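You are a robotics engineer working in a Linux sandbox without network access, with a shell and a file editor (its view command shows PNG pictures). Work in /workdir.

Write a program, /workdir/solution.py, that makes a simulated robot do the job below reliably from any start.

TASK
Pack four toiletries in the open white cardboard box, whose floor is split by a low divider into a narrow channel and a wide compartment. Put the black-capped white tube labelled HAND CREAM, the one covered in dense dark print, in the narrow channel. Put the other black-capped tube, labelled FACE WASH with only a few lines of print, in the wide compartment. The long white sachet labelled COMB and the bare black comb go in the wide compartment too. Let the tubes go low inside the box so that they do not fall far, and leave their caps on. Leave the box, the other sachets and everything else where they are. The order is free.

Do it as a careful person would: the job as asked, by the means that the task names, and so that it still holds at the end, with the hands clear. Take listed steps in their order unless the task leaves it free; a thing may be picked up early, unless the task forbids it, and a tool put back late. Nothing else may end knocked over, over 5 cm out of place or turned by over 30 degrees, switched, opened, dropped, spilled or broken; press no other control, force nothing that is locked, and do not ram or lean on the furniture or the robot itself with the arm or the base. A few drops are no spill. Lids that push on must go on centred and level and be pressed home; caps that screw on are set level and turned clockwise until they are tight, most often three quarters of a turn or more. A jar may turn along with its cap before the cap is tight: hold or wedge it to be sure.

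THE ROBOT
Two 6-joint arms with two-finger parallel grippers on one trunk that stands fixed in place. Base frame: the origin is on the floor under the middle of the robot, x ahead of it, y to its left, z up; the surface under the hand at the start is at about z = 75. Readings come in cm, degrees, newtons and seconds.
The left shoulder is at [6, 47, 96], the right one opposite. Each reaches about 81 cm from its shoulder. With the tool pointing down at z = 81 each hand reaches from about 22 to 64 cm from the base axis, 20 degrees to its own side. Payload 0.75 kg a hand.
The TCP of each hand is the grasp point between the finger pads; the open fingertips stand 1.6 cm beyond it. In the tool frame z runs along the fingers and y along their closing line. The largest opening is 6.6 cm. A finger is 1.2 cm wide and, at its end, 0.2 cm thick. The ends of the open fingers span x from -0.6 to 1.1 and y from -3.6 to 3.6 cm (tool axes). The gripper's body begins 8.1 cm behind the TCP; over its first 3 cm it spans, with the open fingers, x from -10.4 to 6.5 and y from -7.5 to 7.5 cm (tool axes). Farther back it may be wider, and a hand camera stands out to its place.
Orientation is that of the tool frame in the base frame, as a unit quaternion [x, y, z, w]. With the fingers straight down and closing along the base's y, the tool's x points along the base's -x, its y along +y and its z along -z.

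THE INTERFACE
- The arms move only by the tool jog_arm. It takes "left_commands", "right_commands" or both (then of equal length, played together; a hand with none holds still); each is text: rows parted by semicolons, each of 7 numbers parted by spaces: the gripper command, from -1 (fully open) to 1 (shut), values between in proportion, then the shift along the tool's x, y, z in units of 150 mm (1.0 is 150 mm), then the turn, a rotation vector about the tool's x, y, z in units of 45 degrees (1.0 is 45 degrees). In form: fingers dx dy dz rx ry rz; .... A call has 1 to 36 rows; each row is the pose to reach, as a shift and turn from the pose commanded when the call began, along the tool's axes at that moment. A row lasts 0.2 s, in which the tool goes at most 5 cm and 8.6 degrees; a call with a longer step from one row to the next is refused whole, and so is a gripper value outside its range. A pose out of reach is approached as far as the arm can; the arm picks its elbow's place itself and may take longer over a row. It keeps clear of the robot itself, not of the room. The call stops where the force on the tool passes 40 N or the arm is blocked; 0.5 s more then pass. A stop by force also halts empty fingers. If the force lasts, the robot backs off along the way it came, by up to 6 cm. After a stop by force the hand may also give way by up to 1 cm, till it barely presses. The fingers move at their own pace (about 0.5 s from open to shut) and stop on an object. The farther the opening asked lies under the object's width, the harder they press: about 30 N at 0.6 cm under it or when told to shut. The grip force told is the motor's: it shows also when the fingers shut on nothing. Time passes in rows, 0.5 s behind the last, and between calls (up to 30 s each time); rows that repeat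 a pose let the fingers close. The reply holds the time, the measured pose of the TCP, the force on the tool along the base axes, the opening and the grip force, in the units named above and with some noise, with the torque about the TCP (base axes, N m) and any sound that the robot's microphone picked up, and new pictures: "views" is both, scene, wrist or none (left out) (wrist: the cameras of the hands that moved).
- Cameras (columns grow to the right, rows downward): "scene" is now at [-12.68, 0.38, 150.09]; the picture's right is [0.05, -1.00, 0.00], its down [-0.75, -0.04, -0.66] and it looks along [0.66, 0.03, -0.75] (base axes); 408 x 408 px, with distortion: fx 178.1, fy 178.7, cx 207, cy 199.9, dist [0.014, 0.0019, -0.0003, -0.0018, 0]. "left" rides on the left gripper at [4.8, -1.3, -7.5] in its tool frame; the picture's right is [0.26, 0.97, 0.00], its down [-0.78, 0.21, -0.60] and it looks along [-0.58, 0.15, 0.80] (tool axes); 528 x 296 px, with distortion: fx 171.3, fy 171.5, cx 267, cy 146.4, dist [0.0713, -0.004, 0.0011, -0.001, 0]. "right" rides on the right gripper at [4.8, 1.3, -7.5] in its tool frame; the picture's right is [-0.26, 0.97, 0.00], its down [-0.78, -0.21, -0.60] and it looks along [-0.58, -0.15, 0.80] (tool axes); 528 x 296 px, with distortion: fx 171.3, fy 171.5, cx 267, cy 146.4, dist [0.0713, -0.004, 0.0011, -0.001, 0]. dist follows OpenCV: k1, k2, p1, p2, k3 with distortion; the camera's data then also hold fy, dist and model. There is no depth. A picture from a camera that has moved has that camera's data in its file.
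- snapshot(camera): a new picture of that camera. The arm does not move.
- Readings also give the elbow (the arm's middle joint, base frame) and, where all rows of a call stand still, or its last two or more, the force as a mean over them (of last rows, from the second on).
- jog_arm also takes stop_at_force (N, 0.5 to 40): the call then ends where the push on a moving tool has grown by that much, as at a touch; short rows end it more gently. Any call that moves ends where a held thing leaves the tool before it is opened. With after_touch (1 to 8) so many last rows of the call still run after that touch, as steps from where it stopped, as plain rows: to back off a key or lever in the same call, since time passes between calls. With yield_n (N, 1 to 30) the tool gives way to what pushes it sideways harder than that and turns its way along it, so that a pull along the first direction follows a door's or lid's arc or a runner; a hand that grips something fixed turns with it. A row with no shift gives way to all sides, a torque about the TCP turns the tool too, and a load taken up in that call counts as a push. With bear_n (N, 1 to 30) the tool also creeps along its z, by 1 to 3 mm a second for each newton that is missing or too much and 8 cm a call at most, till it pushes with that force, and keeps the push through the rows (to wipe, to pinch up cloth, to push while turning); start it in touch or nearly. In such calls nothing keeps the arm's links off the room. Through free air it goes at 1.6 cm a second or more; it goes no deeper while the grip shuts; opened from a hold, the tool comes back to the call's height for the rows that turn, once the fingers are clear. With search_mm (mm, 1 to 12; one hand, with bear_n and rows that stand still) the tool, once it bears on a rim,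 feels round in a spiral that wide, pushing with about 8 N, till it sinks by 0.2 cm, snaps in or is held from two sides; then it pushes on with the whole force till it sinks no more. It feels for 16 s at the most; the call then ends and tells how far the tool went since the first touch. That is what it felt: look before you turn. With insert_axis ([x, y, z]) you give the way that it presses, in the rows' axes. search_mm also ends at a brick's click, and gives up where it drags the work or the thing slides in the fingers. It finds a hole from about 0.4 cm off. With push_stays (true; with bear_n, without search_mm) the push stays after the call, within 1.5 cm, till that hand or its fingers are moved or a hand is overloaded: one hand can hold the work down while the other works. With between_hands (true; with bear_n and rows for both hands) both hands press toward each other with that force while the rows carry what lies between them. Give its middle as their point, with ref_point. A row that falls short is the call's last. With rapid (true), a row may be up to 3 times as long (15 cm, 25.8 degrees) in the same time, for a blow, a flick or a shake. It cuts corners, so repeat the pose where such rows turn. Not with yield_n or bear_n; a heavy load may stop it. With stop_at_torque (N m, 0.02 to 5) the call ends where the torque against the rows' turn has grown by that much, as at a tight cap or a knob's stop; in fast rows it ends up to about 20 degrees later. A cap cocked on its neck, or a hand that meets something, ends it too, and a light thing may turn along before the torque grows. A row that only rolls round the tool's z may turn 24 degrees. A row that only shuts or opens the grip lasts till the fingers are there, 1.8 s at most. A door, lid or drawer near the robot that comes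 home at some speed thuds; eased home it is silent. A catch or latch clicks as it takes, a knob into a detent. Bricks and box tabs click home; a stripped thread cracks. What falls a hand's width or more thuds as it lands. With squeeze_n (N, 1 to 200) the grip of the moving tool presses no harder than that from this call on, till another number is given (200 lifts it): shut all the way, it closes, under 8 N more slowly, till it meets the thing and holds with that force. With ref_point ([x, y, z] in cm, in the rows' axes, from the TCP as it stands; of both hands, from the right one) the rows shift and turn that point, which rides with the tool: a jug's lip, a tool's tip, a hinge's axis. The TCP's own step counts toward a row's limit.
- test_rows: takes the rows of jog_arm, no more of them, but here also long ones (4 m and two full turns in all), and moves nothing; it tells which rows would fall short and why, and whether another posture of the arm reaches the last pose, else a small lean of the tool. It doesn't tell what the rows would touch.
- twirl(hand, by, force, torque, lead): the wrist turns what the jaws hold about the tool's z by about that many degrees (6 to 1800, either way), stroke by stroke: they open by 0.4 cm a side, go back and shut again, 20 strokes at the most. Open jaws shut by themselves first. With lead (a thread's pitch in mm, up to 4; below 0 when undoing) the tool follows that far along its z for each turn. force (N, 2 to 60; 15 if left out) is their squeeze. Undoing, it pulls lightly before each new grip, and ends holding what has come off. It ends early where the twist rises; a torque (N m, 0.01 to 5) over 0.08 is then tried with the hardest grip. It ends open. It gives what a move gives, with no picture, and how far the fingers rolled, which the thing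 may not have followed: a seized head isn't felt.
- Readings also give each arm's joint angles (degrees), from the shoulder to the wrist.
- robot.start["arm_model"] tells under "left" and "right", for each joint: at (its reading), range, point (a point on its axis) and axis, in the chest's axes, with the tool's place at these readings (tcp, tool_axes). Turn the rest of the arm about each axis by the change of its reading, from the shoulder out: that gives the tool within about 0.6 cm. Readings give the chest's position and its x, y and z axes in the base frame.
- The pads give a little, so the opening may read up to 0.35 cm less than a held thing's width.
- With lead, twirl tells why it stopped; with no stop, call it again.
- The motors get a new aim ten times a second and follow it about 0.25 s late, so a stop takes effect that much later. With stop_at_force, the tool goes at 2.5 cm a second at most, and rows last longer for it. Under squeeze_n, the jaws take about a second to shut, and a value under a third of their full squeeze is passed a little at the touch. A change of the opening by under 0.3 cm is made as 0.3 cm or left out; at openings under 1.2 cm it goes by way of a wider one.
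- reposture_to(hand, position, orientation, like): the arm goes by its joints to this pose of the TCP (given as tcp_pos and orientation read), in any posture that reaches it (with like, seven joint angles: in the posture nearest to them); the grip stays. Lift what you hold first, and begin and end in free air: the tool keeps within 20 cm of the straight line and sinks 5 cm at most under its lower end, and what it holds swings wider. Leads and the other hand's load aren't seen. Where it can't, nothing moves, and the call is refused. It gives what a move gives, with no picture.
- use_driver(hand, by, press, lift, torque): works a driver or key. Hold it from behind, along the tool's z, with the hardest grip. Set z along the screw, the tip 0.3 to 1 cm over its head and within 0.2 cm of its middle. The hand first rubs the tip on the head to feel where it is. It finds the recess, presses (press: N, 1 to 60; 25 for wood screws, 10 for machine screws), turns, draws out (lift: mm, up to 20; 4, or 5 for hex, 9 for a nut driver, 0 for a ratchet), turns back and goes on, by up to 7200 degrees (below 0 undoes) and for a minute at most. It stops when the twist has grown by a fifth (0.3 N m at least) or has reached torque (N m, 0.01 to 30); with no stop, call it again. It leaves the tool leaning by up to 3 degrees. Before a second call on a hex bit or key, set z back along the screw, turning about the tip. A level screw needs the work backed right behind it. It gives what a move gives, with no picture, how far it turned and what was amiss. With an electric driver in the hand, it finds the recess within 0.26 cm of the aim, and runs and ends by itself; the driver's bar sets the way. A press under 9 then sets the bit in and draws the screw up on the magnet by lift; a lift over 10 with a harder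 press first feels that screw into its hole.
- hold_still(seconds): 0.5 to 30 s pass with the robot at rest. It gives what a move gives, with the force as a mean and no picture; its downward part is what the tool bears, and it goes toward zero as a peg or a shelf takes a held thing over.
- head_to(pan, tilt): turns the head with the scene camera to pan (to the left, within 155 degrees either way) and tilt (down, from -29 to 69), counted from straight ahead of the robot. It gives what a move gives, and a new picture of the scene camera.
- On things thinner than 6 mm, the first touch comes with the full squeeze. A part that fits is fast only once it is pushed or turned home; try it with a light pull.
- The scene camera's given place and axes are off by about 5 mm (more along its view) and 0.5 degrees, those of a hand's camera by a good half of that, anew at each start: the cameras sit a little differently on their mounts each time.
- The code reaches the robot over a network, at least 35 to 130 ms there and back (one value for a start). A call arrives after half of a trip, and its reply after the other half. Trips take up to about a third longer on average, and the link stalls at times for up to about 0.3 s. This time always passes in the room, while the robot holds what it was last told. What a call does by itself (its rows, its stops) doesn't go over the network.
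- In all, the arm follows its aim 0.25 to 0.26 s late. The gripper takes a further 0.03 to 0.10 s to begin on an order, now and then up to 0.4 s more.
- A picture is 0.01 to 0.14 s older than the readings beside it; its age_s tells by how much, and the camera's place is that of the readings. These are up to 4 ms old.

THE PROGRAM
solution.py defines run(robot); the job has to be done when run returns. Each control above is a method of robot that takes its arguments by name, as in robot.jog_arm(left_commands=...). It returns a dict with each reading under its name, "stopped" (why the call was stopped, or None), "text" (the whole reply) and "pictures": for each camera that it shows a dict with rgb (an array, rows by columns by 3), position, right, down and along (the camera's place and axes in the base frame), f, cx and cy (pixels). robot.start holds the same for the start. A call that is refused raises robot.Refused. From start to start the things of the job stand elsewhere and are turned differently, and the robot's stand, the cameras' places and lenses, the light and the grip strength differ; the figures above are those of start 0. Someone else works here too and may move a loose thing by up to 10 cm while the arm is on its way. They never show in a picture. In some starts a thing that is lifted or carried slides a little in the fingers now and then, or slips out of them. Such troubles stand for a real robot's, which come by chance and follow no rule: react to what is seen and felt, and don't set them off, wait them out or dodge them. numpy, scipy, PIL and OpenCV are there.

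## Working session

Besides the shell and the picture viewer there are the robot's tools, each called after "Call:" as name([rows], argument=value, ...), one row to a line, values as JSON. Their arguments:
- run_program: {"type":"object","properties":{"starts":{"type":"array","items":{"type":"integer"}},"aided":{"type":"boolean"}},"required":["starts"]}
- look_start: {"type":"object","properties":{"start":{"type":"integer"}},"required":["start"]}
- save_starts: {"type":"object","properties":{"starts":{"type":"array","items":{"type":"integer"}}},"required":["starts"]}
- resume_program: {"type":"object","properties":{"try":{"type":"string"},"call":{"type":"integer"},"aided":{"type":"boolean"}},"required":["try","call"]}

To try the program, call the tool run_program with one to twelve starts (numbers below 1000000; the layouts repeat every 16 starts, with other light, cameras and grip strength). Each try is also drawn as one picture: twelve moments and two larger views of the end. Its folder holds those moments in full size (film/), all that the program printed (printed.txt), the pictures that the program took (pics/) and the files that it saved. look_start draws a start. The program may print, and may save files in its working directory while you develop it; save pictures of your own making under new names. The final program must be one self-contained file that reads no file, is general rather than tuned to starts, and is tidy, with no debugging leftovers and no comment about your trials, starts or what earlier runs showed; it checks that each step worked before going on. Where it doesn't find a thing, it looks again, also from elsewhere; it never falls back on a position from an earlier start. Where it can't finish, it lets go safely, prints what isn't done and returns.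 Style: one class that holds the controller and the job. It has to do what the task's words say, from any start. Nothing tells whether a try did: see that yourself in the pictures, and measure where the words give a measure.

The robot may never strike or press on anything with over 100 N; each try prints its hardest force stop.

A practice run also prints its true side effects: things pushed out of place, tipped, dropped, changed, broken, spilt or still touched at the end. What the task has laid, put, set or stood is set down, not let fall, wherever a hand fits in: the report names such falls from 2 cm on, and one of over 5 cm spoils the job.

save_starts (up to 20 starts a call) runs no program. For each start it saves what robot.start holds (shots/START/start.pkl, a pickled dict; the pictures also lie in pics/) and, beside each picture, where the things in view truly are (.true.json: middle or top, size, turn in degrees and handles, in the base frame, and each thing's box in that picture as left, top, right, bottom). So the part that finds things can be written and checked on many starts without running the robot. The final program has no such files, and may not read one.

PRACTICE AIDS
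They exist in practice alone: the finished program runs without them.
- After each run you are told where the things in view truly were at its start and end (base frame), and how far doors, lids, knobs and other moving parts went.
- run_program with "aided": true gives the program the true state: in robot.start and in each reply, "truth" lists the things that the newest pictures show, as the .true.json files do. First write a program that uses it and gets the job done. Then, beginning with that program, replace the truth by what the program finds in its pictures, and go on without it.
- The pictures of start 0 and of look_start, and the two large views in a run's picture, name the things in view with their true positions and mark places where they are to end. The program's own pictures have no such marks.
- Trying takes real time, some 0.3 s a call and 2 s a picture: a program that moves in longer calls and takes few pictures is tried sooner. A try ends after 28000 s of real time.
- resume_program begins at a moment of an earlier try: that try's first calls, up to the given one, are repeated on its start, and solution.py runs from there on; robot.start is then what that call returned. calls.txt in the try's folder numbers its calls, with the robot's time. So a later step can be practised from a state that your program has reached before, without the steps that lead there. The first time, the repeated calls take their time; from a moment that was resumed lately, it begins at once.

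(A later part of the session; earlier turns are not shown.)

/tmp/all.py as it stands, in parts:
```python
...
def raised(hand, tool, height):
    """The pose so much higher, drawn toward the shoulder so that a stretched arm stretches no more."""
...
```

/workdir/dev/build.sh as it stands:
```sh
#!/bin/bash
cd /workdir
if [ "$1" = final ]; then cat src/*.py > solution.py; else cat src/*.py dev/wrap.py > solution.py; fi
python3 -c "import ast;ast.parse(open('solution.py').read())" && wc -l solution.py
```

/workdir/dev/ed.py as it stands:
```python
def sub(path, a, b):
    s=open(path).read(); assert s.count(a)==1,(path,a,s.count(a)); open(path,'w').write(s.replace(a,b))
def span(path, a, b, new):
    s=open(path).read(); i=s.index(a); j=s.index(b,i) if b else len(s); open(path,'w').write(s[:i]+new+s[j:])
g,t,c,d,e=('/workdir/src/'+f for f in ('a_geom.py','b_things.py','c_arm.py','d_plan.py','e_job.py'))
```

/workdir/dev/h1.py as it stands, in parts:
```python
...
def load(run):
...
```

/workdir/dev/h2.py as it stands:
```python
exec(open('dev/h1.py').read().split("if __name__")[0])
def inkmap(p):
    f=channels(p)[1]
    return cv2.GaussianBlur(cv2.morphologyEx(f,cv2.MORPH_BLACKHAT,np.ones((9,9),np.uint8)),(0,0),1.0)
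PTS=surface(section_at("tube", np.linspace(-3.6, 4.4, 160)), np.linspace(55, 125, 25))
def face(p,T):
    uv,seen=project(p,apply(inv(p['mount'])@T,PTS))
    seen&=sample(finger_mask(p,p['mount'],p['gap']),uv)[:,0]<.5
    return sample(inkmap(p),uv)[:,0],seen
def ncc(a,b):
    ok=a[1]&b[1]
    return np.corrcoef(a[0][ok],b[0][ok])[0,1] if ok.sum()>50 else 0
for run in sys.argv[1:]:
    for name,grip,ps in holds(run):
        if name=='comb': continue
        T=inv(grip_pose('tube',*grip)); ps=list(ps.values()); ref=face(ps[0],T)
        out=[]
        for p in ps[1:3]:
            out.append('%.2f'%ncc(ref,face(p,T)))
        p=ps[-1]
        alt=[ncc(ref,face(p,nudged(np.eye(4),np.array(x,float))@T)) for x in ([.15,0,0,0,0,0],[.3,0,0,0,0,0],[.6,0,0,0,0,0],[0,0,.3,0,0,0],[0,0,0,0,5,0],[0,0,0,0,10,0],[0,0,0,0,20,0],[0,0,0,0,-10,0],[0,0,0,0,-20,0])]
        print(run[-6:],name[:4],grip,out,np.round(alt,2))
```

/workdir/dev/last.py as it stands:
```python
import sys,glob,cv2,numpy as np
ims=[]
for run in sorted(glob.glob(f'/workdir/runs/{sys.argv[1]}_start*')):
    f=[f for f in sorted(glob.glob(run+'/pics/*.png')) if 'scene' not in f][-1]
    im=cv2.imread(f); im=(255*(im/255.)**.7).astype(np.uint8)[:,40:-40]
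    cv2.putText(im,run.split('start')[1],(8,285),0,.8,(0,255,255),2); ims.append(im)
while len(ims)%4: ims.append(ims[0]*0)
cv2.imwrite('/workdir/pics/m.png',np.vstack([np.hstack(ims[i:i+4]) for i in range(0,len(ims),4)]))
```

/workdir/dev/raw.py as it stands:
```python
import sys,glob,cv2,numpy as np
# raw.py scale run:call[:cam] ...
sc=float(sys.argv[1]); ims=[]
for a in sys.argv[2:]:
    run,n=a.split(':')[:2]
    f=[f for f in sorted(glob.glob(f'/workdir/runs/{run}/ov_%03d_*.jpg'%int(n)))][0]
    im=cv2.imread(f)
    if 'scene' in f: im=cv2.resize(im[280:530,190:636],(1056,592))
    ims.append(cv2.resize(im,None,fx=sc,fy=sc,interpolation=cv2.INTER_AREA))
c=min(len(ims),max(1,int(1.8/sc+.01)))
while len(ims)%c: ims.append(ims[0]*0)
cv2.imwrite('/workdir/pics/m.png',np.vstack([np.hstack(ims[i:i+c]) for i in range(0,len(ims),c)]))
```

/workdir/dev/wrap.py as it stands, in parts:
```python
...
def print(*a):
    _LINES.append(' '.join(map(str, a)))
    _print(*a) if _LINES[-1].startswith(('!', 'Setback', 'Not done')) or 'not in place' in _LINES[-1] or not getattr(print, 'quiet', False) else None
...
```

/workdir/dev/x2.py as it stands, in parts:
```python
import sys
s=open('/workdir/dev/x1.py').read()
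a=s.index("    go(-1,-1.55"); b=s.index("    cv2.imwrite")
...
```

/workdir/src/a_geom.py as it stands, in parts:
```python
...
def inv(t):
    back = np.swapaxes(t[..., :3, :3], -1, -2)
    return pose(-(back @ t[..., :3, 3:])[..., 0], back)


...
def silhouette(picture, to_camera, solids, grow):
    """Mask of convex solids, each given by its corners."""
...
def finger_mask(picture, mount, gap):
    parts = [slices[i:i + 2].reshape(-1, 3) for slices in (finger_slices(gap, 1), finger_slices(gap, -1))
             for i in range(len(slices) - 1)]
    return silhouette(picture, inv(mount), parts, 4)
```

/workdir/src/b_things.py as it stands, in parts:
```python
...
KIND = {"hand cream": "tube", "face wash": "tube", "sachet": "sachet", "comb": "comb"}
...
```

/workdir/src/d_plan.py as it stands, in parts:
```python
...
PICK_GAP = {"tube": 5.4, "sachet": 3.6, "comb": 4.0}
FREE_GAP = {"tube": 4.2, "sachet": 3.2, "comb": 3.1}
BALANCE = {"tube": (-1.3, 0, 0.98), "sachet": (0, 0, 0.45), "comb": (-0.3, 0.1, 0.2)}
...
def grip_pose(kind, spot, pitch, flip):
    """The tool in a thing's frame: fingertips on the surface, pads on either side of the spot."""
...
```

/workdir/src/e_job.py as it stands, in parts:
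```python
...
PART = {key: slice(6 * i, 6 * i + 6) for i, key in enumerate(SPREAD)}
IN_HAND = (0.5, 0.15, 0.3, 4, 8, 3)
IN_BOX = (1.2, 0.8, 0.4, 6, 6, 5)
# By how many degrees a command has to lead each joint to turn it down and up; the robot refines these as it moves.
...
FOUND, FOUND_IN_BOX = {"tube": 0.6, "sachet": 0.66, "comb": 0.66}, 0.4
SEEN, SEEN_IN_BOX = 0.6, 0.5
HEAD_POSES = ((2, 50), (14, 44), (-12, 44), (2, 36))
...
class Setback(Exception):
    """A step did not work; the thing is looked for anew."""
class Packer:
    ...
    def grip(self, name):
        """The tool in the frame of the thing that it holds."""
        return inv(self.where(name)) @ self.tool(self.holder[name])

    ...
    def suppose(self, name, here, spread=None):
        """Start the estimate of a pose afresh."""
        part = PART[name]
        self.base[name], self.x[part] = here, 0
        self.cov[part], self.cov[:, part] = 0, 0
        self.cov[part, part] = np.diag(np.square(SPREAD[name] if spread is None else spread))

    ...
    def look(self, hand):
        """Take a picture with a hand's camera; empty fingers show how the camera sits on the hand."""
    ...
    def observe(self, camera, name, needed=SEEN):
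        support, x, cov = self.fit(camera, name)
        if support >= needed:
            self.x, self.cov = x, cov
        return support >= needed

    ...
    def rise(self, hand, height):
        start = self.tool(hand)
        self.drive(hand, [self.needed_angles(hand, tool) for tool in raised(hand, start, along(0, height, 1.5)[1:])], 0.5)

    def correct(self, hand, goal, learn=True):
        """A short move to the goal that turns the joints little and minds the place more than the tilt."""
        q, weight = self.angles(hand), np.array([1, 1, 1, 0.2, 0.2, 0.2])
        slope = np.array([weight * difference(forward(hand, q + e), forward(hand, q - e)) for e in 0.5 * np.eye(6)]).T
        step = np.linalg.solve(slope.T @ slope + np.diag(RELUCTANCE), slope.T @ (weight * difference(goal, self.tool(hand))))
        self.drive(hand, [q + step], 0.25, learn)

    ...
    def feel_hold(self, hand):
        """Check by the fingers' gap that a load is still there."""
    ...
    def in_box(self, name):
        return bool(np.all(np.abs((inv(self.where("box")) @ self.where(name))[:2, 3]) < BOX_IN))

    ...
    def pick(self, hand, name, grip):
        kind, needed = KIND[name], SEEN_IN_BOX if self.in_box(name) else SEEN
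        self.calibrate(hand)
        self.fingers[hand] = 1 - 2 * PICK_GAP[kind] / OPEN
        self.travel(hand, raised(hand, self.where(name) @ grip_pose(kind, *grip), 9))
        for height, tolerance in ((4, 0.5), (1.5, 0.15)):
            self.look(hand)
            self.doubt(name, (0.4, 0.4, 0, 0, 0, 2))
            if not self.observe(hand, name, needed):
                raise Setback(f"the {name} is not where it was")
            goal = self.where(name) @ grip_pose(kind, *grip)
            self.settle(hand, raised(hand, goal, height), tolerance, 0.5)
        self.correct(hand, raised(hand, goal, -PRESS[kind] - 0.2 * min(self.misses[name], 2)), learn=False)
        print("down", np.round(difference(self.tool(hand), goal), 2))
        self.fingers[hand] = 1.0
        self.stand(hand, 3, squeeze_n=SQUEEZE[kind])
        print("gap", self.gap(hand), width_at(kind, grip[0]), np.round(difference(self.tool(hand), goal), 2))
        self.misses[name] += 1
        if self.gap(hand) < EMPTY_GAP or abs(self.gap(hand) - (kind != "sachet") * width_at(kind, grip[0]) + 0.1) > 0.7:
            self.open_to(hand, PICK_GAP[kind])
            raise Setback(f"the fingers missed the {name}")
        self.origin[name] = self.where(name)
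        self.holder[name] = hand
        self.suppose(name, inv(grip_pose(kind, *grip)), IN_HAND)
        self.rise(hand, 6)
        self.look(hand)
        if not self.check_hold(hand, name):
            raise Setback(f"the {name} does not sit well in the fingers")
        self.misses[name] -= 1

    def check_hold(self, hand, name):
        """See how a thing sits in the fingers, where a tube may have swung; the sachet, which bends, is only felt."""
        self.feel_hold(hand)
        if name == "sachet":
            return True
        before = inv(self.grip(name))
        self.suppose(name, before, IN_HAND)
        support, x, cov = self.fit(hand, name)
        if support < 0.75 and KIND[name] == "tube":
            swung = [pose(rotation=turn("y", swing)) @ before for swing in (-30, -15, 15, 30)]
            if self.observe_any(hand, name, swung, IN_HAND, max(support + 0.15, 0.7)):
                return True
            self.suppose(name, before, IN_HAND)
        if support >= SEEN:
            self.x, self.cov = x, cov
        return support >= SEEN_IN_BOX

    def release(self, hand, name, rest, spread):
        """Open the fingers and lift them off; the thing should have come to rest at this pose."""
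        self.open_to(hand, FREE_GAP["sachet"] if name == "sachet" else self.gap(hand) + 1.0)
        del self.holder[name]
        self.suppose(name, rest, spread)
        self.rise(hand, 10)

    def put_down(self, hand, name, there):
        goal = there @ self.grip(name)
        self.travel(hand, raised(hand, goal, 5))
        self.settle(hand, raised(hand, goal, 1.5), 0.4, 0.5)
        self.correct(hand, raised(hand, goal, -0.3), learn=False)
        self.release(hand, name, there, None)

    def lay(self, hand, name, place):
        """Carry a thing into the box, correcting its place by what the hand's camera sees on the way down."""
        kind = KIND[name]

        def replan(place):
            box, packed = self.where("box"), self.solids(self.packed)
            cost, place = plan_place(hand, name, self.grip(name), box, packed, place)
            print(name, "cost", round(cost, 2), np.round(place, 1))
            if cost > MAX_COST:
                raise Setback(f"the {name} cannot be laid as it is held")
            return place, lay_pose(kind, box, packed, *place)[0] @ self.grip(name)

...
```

```bash
cd /workdir && cp -r src src_ctx4 && cat > /tmp/ed1.py <<'EOF'
import sys; sys.path.insert(0,'/workdir/dev')
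from ed import *
span(e,'    def check_hold(self','    def release(self','''    def check_hold(self, hand, name):
        """See how a thing sits in the fingers; the sachet, which bends, is only felt."""
        self.feel_hold(hand)
        if name != "comb":
            return True
        self.suppose(name, inv(self.grip(name)), IN_HAND)
        return self.observe(hand, name, SEEN_IN_BOX)

''')
sub(e,'''        self.suppose(name, inv(grip_pose(kind, *grip)), IN_HAND)
        self.rise(hand, 6)
''','''        self.suppose(name, inv(grip_pose(kind, *grip)), JUST_TAKEN)
        self.look(hand)
        if kind != "sachet":
            self.observe(hand, name)
        self.rise(hand, 6)
''')
sub(e,'IN_HAND = (0.5, 0.15, 0.3, 4, 8, 3)\n','JUST_TAKEN = (0.2, 0.15, 0.1, 2, 0.5, 2.5)\nIN_HAND = (0.5, 0.15, 0.3, 4, 5, 3)\n')
sub(e,'''        kind, needed = KIND[name], SEEN_IN_BOX if self.in_box(name) else SEEN
''','''        kind = KIND[name]
''')
sub(e,'if not self.observe(hand, name, needed):\n                raise Setback(f"the {name} is not where it was")','if not self.observe(hand, name, TRACKED):\n                raise Setback(f"the {name} is not where it was")')
sub(e,'SEEN, SEEN_IN_BOX = 0.6, 0.5','SEEN, SEEN_IN_BOX, TRACKED = 0.6, 0.5, 0.45')
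sub(d,'FREE_GAP = {"tube": 4.2, "sachet": 3.2, "comb": 3.1}','FREE_GAP = {"tube": 4.2, "sachet": 4.6, "comb": 3.1}')
sub(e,'''        self.correct(hand, raised(hand, goal, -0.3), learn=False)
        print("down"''','''        self.correct(hand, raised(hand, goal, LET_GO_AT[kind]), learn=False)
        print("down"''')
sub(e,'SAG = {','LET_GO_AT = {"tube": -0.3, "sachet": 0.1, "comb": -0.3}\nSAG = {')
EOF
python3 /tmp/ed1.py && dev/build.sh && timeout 200 python3 dev/fake.py | tail -5
```

```text
1476 solution.py
121 calls
```

Call:
run_program(starts=[45,47,1001,2002,3003,40004,50005,60006,700007,800008,900009,123456], aided=false)

```text
start 45: the program ran to its end; ended at 237 s after 123 calls; force stops 0; side effects: none; picture: runs/022_start45/film.png
truly, at the start (base frame, cm): hand cream tube middle [27.0, 25.0, 75.9], turned -90.0 degrees; narrow box compartment top [56.7, 19.9, 75.3], turned -93.0 degrees; face wash tube middle [37.0, 14.1, 75.9], turned -92.0 degrees; wide box compartment top [56.1, 6.8, 75.3], turned -93.0 degrees; comb sachet middle [32.0, 3.0, 75.5], turned 0.0 degrees; comb middle [42.1, -20.3, 75.2], turned 121.0 degrees; tube cap middle [21.8, 25.0, 76.3], turned -90.0 degrees; tube cap middle [42.2, 13.9, 76.3], turned -92.0 degrees; white box middle [56.2, 10.0, 82.5], turned -93.0 degrees
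truly, at the end (base frame, cm): hand cream tube middle [54.1, 20.1, 76.3], turned -87.0 degrees; narrow box compartment top [56.7, 19.9, 75.3], turned -93.0 degrees; face wash tube middle [55.3, 5.8, 76.3], turned -118.0 degrees; wide box compartment top [56.1, 6.8, 75.3], turned -93.0 degrees; comb sachet middle [56.3, 11.3, 75.8]; comb middle [56.4, 1.3, 75.6], turned -93.0 degrees; tube cap middle [49.0, 19.8, 76.7], turned -87.0 degrees

start 47: the program ran to its end; ended at 241 s after 123 calls; force stops 0; side effects: none; picture: runs/022_start47/film.png
truly, at the start (base frame, cm): hand cream tube middle [27.0, 25.0, 75.9], turned -90.0 degrees; narrow box compartment top [56.7, 19.9, 75.3], turned -93.0 degrees; face wash tube middle [37.0, 14.1, 75.9], turned -92.0 degrees; comb sachet middle [32.0, 3.0, 75.5], turned 0.0 degrees; comb middle [32.0, -18.1, 75.2], turned 133.0 degrees; tube cap middle [21.8, 25.0, 76.3], turned -90.0 degrees; tube cap middle [42.2, 13.9, 76.3], turned -92.0 degrees; white box middle [56.2, 10.0, 82.5], turned -93.0 degrees; thick USB cable middle [67.0, 31.6, 75.9]
truly, at the end (base frame, cm): hand cream tube middle [53.6, 20.1, 76.3], turned -86.0 degrees; narrow box compartment top [56.6, 19.8, 75.3], turned -93.0 degrees; face wash tube middle [55.8, 5.5, 76.3], turned -126.0 degrees; wide box compartment top [56.0, 6.7, 75.3], turned -93.0 degrees; comb sachet middle [55.9, 11.4, 75.7]; comb middle [55.3, 11.4, 76.2], turned -93.0 degrees; tube cap middle [48.5, 19.7, 76.7], turned -86.0 degrees

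start 1001: the program ran to its end; ended at 241 s after 113 calls; force stops 0; side effects: none; picture: runs/022_start1001/film.png
truly, at the start (base frame, cm): hand cream tube middle [27.0, 15.0, 75.9], turned -90.0 degrees; face wash tube middle [37.0, 4.1, 75.9], turned -92.0 degrees; comb sachet middle [32.0, -7.0, 75.5], turned 0.0 degrees; comb middle [39.1, -29.4, 75.2], turned 29.0 degrees; tube cap middle [21.8, 15.0, 76.3], turned -90.0 degrees; tube cap middle [42.2, 3.9, 76.3], turned -92.0 degrees; white box middle [56.2, 0.0, 82.5], turned -93.0 degrees
truly, at the end (base frame, cm): hand cream tube middle [54.6, 9.8, 76.3], turned -88.0 degrees; narrow box compartment top [56.7, 9.8, 75.3], turned -93.0 degrees; face wash tube middle [57.0, -2.5, 76.6], turned -42.0 degrees; wide box compartment top [56.1, -3.3, 75.3], turned -93.0 degrees; comb sachet middle [56.5, -7.6, 75.7]; comb middle [56.4, 1.8, 75.6], turned -88.0 degrees

start 2002: the program ran to its end; ended at 247 s after 126 calls; force stops 1, the hardest at 44 N; side effects: none; picture: runs/022_start2002/film.png
truly, at the start (base frame, cm): hand cream tube middle [32.0, 25.0, 75.9], turned -90.0 degrees; face wash tube middle [42.0, 14.1, 75.9], turned -92.0 degrees; comb sachet middle [37.0, 3.0, 75.5], turned 0.0 degrees; comb middle [49.1, -19.7, 75.2], turned 71.0 degrees; tube cap middle [26.8, 25.0, 76.3], turned -90.0 degrees; tube cap middle [47.2, 13.9, 76.3], turned -92.0 degrees
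truly, at the end (base frame, cm): hand cream tube middle [59.5, 20.0, 76.3], turned -88.0 degrees; narrow box compartment top [61.6, 19.9, 75.3], turned -93.0 degrees; face wash tube middle [62.9, 6.4, 76.6], turned -154.0 degrees; wide box compartment top [61.0, 6.8, 75.3], turned -93.0 degrees; comb sachet middle [61.5, 8.6, 75.7]; comb middle [61.5, 10.9, 76.0], turned -94.0 degrees

start 3003: the program ran to its end; ended at 249 s after 127 calls; force stops 1, the hardest at 40 N; side effects: none; picture: runs/022_start3003/film.png
truly, at the start (base frame, cm): hand cream tube middle [27.0, 25.0, 75.9], turned -90.0 degrees; narrow box compartment top [56.7, 19.9, 75.3], turned -93.0 degrees; face wash tube middle [37.0, 14.1, 75.9], turned -92.0 degrees; wide box compartment top [56.1, 6.8, 75.3], turned -93.0 degrees; comb sachet middle [32.0, 3.0, 75.5], turned 0.0 degrees; comb middle [38.7, -4.0, 75.2], turned 8.0 degrees; tube cap middle [21.8, 25.0, 76.3], turned -90.0 degrees; tube cap middle [42.2, 13.9, 76.3], turned -92.0 degrees; white box middle [56.2, 10.0, 82.5], turned -93.0 degrees
truly, at the end (base frame, cm): hand cream tube middle [55.1, 20.2, 76.3], turned -86.0 degrees; narrow box compartment top [56.6, 20.1, 75.3], turned -93.0 degrees; face wash tube middle [55.7, 5.9, 76.3], turned -119.0 degrees; comb sachet middle [56.2, 11.4, 75.8]; comb middle [56.1, 1.3, 75.6], turned -94.0 degrees; tube cap middle [50.0, 19.9, 76.7], turned -86.0 degrees

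start 40004: the program ran to its end; ended at 241 s after 129 calls; force stops 0; side effects: none; picture: runs/022_start40004/film.png
truly, at the start (base frame, cm): hand cream tube middle [27.0, 25.0, 75.9], turned -90.0 degrees; narrow box compartment top [56.7, 19.9, 75.3], turned -93.0 degrees; face wash tube middle [37.0, 14.1, 75.9], turned -92.0 degrees; wide box compartment top [56.1, 6.8, 75.3], turned -93.0 degrees; comb sachet middle [32.0, 3.0, 75.5], turned 0.0 degrees; comb middle [31.6, -20.7, 75.2], turned 69.0 degrees; tube cap middle [21.8, 25.0, 76.3], turned -90.0 degrees; tube cap middle [42.2, 13.9, 76.3], turned -92.0 degrees; white box middle [56.3, 10.0, 82.5], turned -93.0 degrees
truly, at the end (base frame, cm): hand cream tube middle [53.4, 20.5, 76.3], turned -87.0 degrees; narrow box compartment top [56.7, 20.2, 75.3], turned -93.0 degrees; face wash tube middle [56.1, 5.6, 76.3], turned -108.0 degrees; comb sachet middle [56.9, 11.7, 75.8]; comb middle [56.5, 1.8, 75.6], turned 88.0 degrees; tube cap middle [48.2, 20.3, 76.7], turned -87.0 degrees

start 50005: the program ran to its end; ended at 252 s after 128 calls; force stops 0; side effects: none; picture: runs/022_start50005/film.png
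truly, at the start (base frame, cm): hand cream tube middle [32.0, 20.0, 75.9], turned -90.0 degrees; face wash tube middle [42.0, 9.1, 75.9], turned -92.0 degrees; comb sachet middle [37.0, -2.0, 75.5], turned 0.0 degrees; comb middle [38.7, -24.7, 75.2], turned -54.0 degrees; tube cap middle [26.8, 20.0, 76.3], turned -90.0 degrees; tube cap middle [47.2, 8.9, 76.3], turned -92.0 degrees
truly, at the end (base frame, cm): hand cream tube middle [59.7, 14.9, 76.3], turned -88.0 degrees; narrow box compartment top [61.6, 14.9, 75.3], turned -92.0 degrees; face wash tube middle [59.0, 3.5, 76.8], turned 87.0 degrees; comb sachet middle [62.0, 2.3, 75.7]; comb middle [61.0, 6.4, 75.6], turned -91.0 degrees

start 60006: the program ran to its end; ended at 241 s after 125 calls; force stops 0; side effects: none; picture: runs/022_start60006/film.png
truly, at the start (base frame, cm): hand cream tube middle [27.0, 10.0, 75.9], turned -90.0 degrees; face wash tube middle [37.0, -0.9, 75.9], turned -92.0 degrees; wide box compartment top [56.1, -8.2, 75.3], turned -93.0 degrees; comb sachet middle [32.0, -12.0, 75.5], turned 0.0 degrees; comb middle [41.4, -27.5, 75.2], turned 108.0 degrees; tube cap middle [21.8, 10.0, 76.3], turned -90.0 degrees; tube cap middle [42.2, -1.1, 76.3], turned -92.0 degrees; white box middle [56.2, -5.0, 82.5], turned -93.0 degrees
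truly, at the end (base frame, cm): face wash tube middle [56.7, -6.7, 76.3], turned -70.0 degrees; wide box compartment top [56.1, -8.3, 75.3], turned -93.0 degrees; comb sachet middle [55.5, -12.7, 75.8]; comb middle [56.5, -2.6, 75.6], turned 88.0 degrees

start 700007: the program ran to its end; ended at 217 s after 112 calls; force stops 0; side effects: none; picture: runs/022_start700007/film.png
truly, at the start (base frame, cm): hand cream tube middle [27.0, 20.0, 75.9], turned -90.0 degrees; face wash tube middle [37.0, 9.1, 75.9], turned -92.0 degrees; comb sachet middle [32.0, -2.0, 75.5], turned 0.0 degrees; comb middle [37.0, -18.8, 75.2], turned 59.0 degrees; tube cap middle [21.8, 20.0, 76.3], turned -90.0 degrees; tube cap middle [42.2, 8.9, 76.3], turned -92.0 degrees
truly, at the end (base frame, cm): hand cream tube middle [54.7, 15.0, 76.3], turned -87.0 degrees; narrow box compartment top [56.7, 14.9, 75.3], turned -93.0 degrees; face wash tube middle [58.0, 1.1, 76.6], turned -152.0 degrees; wide box compartment top [56.1, 1.7, 75.3], turned -93.0 degrees; comb sachet middle [58.2, 5.7, 75.7]; comb middle [55.8, 3.6, 76.0], turned -88.0 degrees

start 800008: the program ran to its end; ended at 247 s after 124 calls; force stops 0; side effects: none; picture: runs/022_start800008/film.png
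truly, at the start (base frame, cm): hand cream tube middle [27.0, 25.0, 75.9], turned -90.0 degrees; narrow box compartment top [56.7, 19.9, 75.3], turned -93.0 degrees; face wash tube middle [37.0, 14.1, 75.9], turned -92.0 degrees; comb sachet middle [32.0, 3.0, 75.5], turned 0.0 degrees; comb middle [43.9, -14.4, 75.2], turned -109.0 degrees; tube cap middle [21.8, 25.0, 76.3], turned -90.0 degrees; tube cap middle [42.2, 13.9, 76.3], turned -92.0 degrees; white box middle [56.3, 10.0, 82.5], turned -93.0 degrees
truly, at the end (base frame, cm): hand cream tube middle [54.8, 19.8, 76.3], turned -89.0 degrees; narrow box compartment top [56.6, 19.9, 75.3], turned -93.0 degrees; face wash tube middle [58.6, 5.5, 76.5], turned -145.0 degrees; comb sachet middle [56.4, 8.5, 75.7]; comb middle [57.0, 11.3, 76.1], turned -92.0 degrees; tube cap middle [49.7, 19.8, 76.7], turned -89.0 degrees

start 900009: the program ran to its end; ended at 229 s after 111 calls; force stops 0; side effects: none; picture: runs/022_start900009/film.png
truly, at the start (base frame, cm): hand cream tube middle [27.0, 15.0, 75.9], turned -90.0 degrees; face wash tube middle [37.0, 4.1, 75.9], turned -92.0 degrees; comb sachet middle [32.0, -7.0, 75.5], turned 0.0 degrees; comb middle [39.1, -29.4, 75.2], turned 29.0 degrees; tube cap middle [21.8, 15.0, 76.3], turned -90.0 degrees; tube cap middle [42.2, 3.9, 76.3], turned -92.0 degrees; white box middle [56.2, 0.0, 82.5], turned -93.0 degrees
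truly, at the end (base frame, cm): hand cream tube middle [54.4, 9.6, 76.3], turned -89.0 degrees; narrow box compartment top [56.8, 9.6, 75.3], turned -93.0 degrees; face wash tube middle [56.2, -2.2, 76.3], turned -59.0 degrees; wide box compartment top [56.2, -3.6, 75.3], turned -93.0 degrees; comb sachet middle [55.9, -8.2, 75.8]; comb middle [56.7, 1.4, 75.6], turned -88.0 degrees

start 123456: the program ran to its end; ended at 207 s after 110 calls; force stops 0; side effects: none; picture: runs/022_start123456/film.png
truly, at the start (base frame, cm): hand cream tube middle [27.0, 20.0, 75.9], turned -90.0 degrees; narrow box compartment top [56.7, 14.9, 75.3], turned -93.0 degrees; face wash tube middle [37.0, 9.1, 75.9], turned -92.0 degrees; comb sachet middle [32.0, -2.0, 75.5], turned 0.0 degrees; comb middle [36.9, -24.6, 75.2], turned -7.0 degrees; tube cap middle [21.8, 20.0, 76.3], turned -90.0 degrees; tube cap middle [42.2, 8.9, 76.3], turned -92.0 degrees; white box middle [56.2, 5.0, 82.5], turned -93.0 degrees
truly, at the end (base frame, cm): hand cream tube middle [54.3, 15.1, 76.3], turned -87.0 degrees; narrow box compartment top [56.7, 14.9, 75.3], turned -93.0 degrees; face wash tube middle [53.8, 6.3, 76.8], turned 89.0 degrees; comb sachet middle [56.8, 5.7, 75.7]; comb middle [55.6, 3.2, 76.1], turned -88.0 degrees
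```

```bash
cd /workdir && for r in runs/022_start*; do echo "$r: $(grep -E 'Setback|Not done|CRASH|unseen|relay' $r/notes.txt | cut -c1-80 | tr '\n' '|')"; done; python3 dev/last.py 022
```

```text
runs/022_start1001: unseen ['face wash']|
runs/022_start123456: unseen ['comb', 'face wash']|
runs/022_start2002: relay right left 1.174015955422476 0.024590519795870874 [ 0.9 -1.8  0. ] [26.999|unseen ['sachet']|
runs/022_start3003: relay right left 1.0834307684633249 0.3264934608881988 [-5.4 -3.1  1. ] [32.3651|unseen []|
runs/022_start40004: relay right left 1.2613866616185434 0.026833897821367223 [ 0.9 -1.   1. ] [27.11|unseen ['sachet']|
runs/022_start45: relay right left 0.9906011843520519 0.025127523843059503 [0.9 1.9 1. ] [26.91927|unseen []|
runs/022_start47: relay right left 1.0539773697891026 0.025664085037432977 [0.9 1.6 1. ] [26.96518|unseen ['sachet']|
runs/022_start50005: relay right left 2.174283668779225 0.017304322328072646 [ 0.9 -0.1  0. ] [28.280|unseen ['sachet']|
runs/022_start60006: relay left right 3.3437023806487938 0.011855354122404085 [-1.2 -1.1  0. ] [27.12|unseen ['hand cream']|
runs/022_start700007: unseen []|
runs/022_start800008: relay right left 1.0869039002718186 0.02521070089046717 [ 0.9 -0.7  0. ] [27.001|unseen []|
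runs/022_start900009: unseen ['face wash']|
```

View /workdir/pics/m.png

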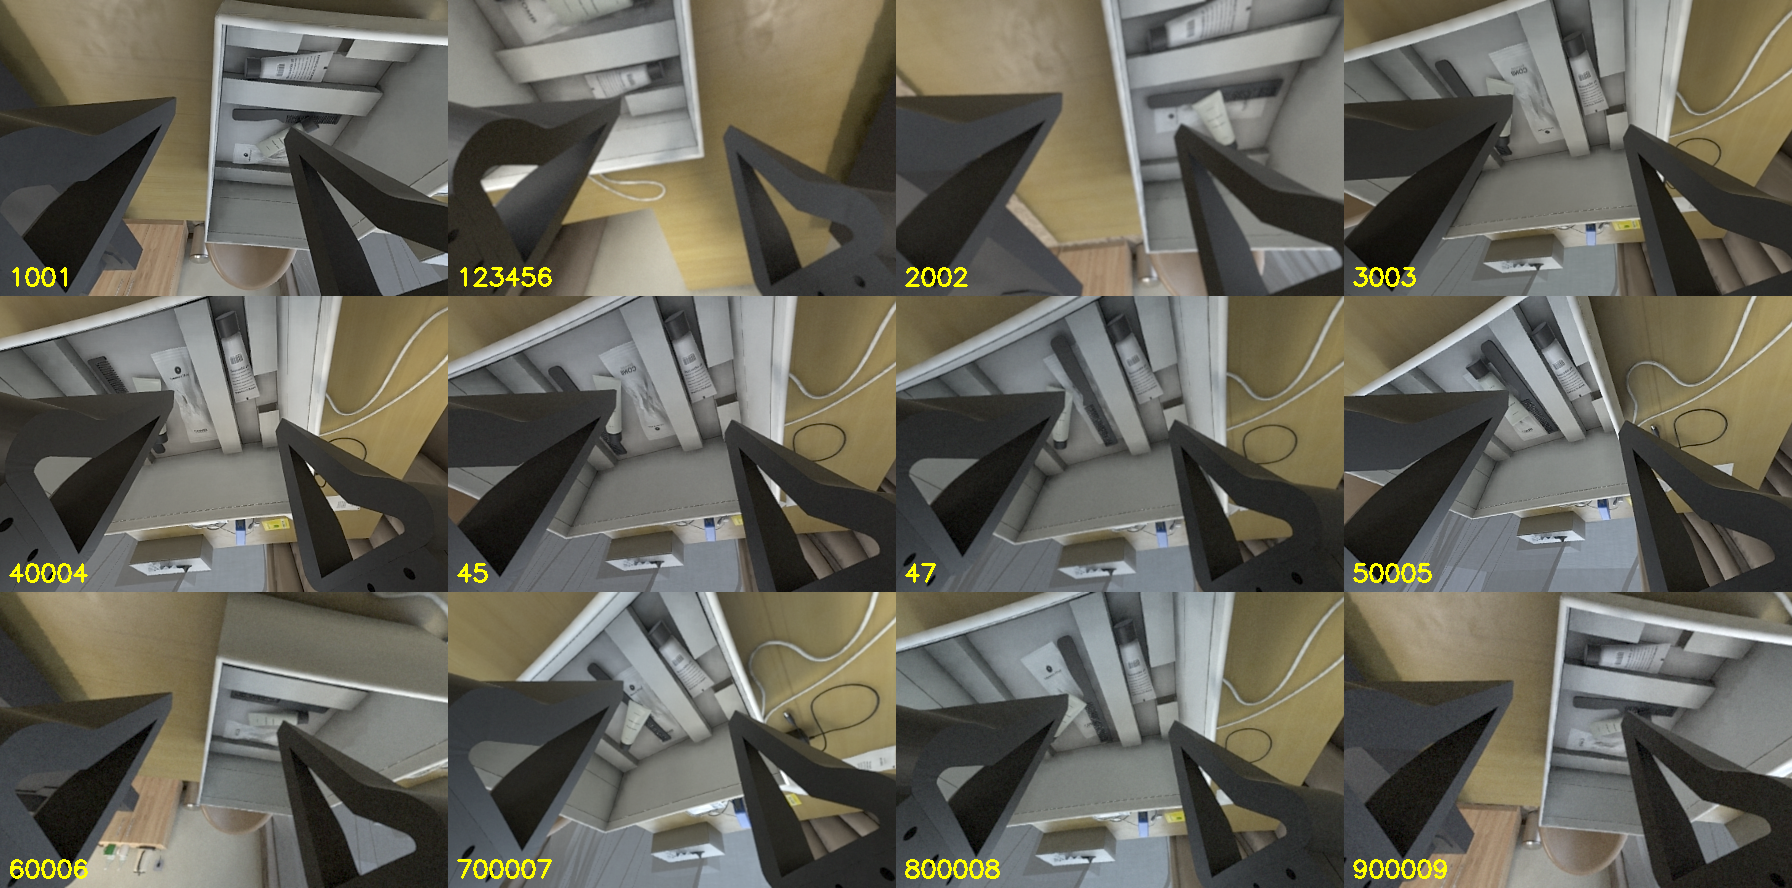

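View /workdir/runs/022_start60006/film.png

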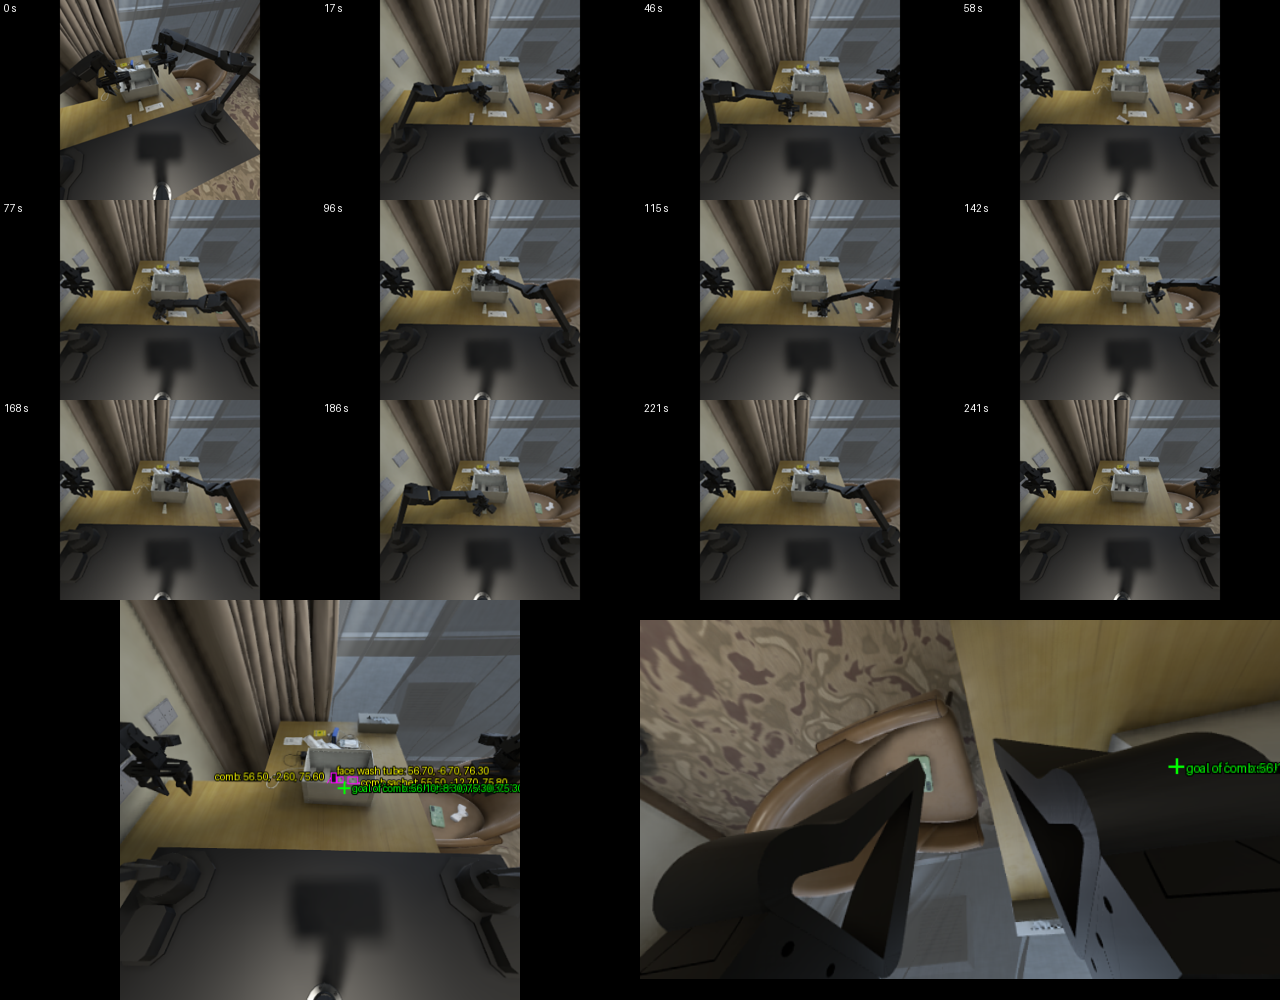

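```bash
cd /workdir && cat > dev/h3.py <<'EOF'
exec(open('dev/h2.py').read().split("for run in sys.argv")[0])
# every hold: likeness of the print / dark pixels near the fingers to the picture taken at closing
for run in sys.argv[1:]:
    P=load(run); out=[]; ref=None
    L=pickle.load(open(f'{run}/log.pkl','rb'))['log']
    closes=[i for i,l in enumerate(L) if 'squeeze_n' in l[1]]
    for c in closes:
        h='left' if 'left_commands' in L[c][1] else 'right'
        j=c
        while j<len(L) and (h+'_commands' not in L[j][1] or L[j][1][h+'_commands'].startswith('1.0')): j+=1
        ps=[P[i] for i in sorted(P) if c<i<j]
        gaps=[L[i][2][h+'_finger_gap'] for i in range(c,j)]
        kind={27:'T',28:'S',20:'C'}[L[c][1]['squeeze_n']]
        m=np.zeros((296,528),np.uint8); T=inv(ps[0]['mount'])
        m=silhouette(ps[0],T,[np.array([(x,y,z) for x in(0,3.) for y in(-.8,.8) for z in(0,1.)])],0)*(1-finger_mask(ps[0],ps[0]['mount'],ps[0]['gap']))>0
        a=inkmap(ps[0])[m]
        out.append(f'{kind}{c} g{gaps[0]:.2f}-{gaps[-1]:.2f} '+'/'.join('%.0f'%(10*np.corrcoef(a,inkmap(p)[m])[0,1]) for p in ps[1:]))
    print(run[14:],' | '.join(out))
EOF
python3 dev/h3.py runs/022_start*
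```

```text
1001 T18 g3.11-3.07 9/8/9 | S46 g0.17-0.15 7/1/-1 | C69 g2.51-2.51 8/6/7 | T96 g2.52-2.52 8/9/9
123456 T21 g3.19-3.13 9/9/9 | S43 g0.20-0.17 6/2/-2 | C70 g2.52-2.49 8/8/8 | T93 g3.04-2.99 10/9/9
2002 T18 g3.12-3.12 9/9/8 | S39 g0.34-0.30 3/0/2 | C66 g2.53-2.51 8 | C83 g3.34-2.50 7/3/6 | C85 g2.50-2.50 7/3/6 | T109 g2.61-2.61 9/7/7
3003 T18 g3.09-3.06 10/9/10 | S41 g0.24-0.20 -2/2/-1 | C68 g2.64-2.12 9 | C70 g2.12-2.12 9 | C88 g2.52-2.52 9/9/9 | T111 g2.58-2.57 9/9/9
40004 T20 g3.24-3.19 10/9/9 | S42 g0.16-0.19 7/6/5 | C69 g2.51-2.51 7 | C88 g2.51-2.51 8/8/9 | T112 g2.67-2.67 10/10/10
45 T20 g3.19-3.15 10/9/9 | S43 g0.17-0.17 7/3/2 | C69 g2.51-2.51 5 | C85 g2.51-2.51 8/8/7 | T107 g2.55-2.55 10/10/10
47 T18 g3.11-3.08 10/9/9 | S40 g0.17-0.17 7/5/2 | C67 g2.52-2.52 4 | C84 g2.52-2.48 7/7/8 | T106 g2.62-2.62 9/9/9
50005 T19 g3.07-3.04 10/10/9 | S41 g0.17-0.17 1/0/-2 | C70 g2.52-2.52 8 | C87 g2.52-2.50 9/9/9 | T111 g3.09-3.09 10/10/10
60006 T18 g2.55-2.52 10 | T38 g3.14-3.14 10/10/9 | S60 g0.17-0.17 4/4/4 | C82 g2.52-2.52 10/10/10 | T107 g2.69-2.69 9/9/9
700007 T20 g3.10-3.08 9/8/9 | S44 g0.18-0.18 8/6/0 | C72 g2.51-2.51 7/6/6 | T97 g2.67-2.67 8/8/8
800008 T18 g3.17-3.15 10/9/9 | S41 g0.16-0.16 0/-2/-1 | C69 g2.51-2.51 7 | C85 g2.53-2.51 6/6/7 | T107 g2.85-2.83 8/6/5
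900009 T19 g3.15-3.09 10/9/9 | S46 g0.18-0.17 6/4/2 | C68 g2.52-2.51 5/2/3 | T92 g2.67-2.64 9/9/9
```

```bash
cd /workdir && grep -E 'hand cream' runs/022_start60006/notes.txt | cut -c1-130 | tail -8; grep -hE '^(hand cream|face wash) cost' runs/022_start*/notes.txt | awk '{print}' | cut -c1-70 | awk 'NR%3==0'; ls runs/022_start60006/ov* | tr '\n' ' ' | sed 's/runs.022_start60006.//g'
```

```text
  [39] fit right hand cream sup 0.35 n 35 at [26.52  0.21 75.75] 51.0 moved 0.44 3.6  hand [-0.1  0.2  0.  -0.4 -0.1  3.6]
hand cream cost 2.92 [ -2.2  10.1  -0.8 -24.1  35.    0. ]
hand cream cost 2.93 [ -2.2  10.1  -0.8 -24.1  35.    0. ]
hand cream cost 2.93 [ -2.2  10.1  -0.8 -24.1  35.    0. ]
  [51] fit right hand cream sup 0.96 n 33 at [55.19  4.75 76.12] -4.1 moved 0.38 1.2  
  [123] fit left hand cream sup 0.00 n 99 at [55.22  4.75 76.13] -4.0 moved 0.00 0.0  
unseen ['hand cream']
sightings scene hand cream [[0.4, 26.2, -47.79, 265.0], [0.39, 68.2, 17.91, 270.0], [0.34, 61.9, 28.71, 145.0]]
hand cream cost 2.9 [ -2.2  10.1   1.  -21.8  19.5   0. ]
face wash cost 0.16 [  0.8  -3.  229.7  -2.4   5.2   0. ]
hand cream cost 2.38 [ -2.3  10.1   1.  -21.8  20.4   0. ]
face wash cost 1.01 [ -2.4   0.6   7.7 -11.  -19.    0. ]
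hand cream cost 2.32 [ -2.1  10.1   1.  -21.8  20.6   0. ]
face wash cost 0.35 [  1.8  -3.1 118.7  -5.2 -13.3   0. ]
hand cream cost 2.3 [ -1.9  10.1   1.  -22.   20.4   0. ]
face wash cost -0.15 [ -0.7  -4.  152.   -0.7   0.    0. ]
hand cream cost 2.3 [ -2.9  10.1   1.  -21.9  20.5   0. ]
face wash cost -0.18 [ -0.3  -4.2 159.6  -3.7   2.3   0. ]
hand cream cost 2.3 [ -2.8  10.1   1.  -22.   20.4   0. ]
face wash cost -0.21 [ -1.2  -3.8 154.   -3.    0.4   0. ]
hand cream cost 2.3 [ -3.1  10.1   1.  -22.   20.4   0. ]
face wash cost -0.27 [ -0.8  -4.2 145.9  -3.3  -0.9   0. ]
hand cream cost 2.96 [ -2.3  10.1   1.  -21.5  19.    0. ]
face wash cost 0.99 [ -2.1  -1.8   3.7 -17.3 -29.5   0. ]
hand cream cost 2.93 [ -2.2  10.1  -0.8 -24.1  35.    0. ]
face wash cost -0.27 [ -0.3  -1.9 202.6  -2.5   0.    0. ]
hand cream cost 2.31 [ -2.2  10.1   1.  -21.8  20.8   0. ]
face wash cost 0.26 [  1.7  -3.2 121.2  -7.  -10.8   0. ]
hand cream cost 2.3 [ -2.2  10.1   1.  -21.9  20.5   0. ]
face wash cost -0.02 [  2.7  -4.3 130.6  -5.6 -14.    0. ]
hand cream cost 2.92 [ -2.3  10.1   1.  -21.6  19.4   0. ]
face wash cost 0.03 [ -0.3  -2.1 214.3  -1.7  -6.5   0. ]
ov_003_scene.jpg ov_005_left.jpg ov_007_left.jpg ov_009_left.jpg ov_011_left.jpg ov_013_left.jpg ov_015_left.jpg ov_019_left.jpg ov_029_right.jpg ov_031_right.jpg ov_033_right.jpg ov_035_right.jpg ov_039_right.jpg ov_043_right.jpg ov_046_right.jpg ov_051_right.jpg ov_053_right.jpg ov_055_right.jpg ov_057_right.jpg ov_065_right.jpg ov_068_right.jpg ov_073_right.jpg ov_075_right.jpg ov_077_right.jpg ov_079_right.jpg ov_083_right.jpg ov_085_right.jpg ov_087_right.jpg ov_090_right.jpg ov_096_right.jpg ov_099_left.jpg ov_102_right.jpg ov_104_right.jpg ov_108_right.jpg ov_112_right.jpg ov_115_right.jpg ov_120_right.jpg ov_123_left.jpg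 ov_125_scene.jpg 
```

```bash
cd /workdir && python3 dev/raw.py 0.6 022_start60006:39 022_start60006:51 022_start60006:73 022_start60006:96 022_start60006:120 022_start60006:123
```

```text
(no output)
```

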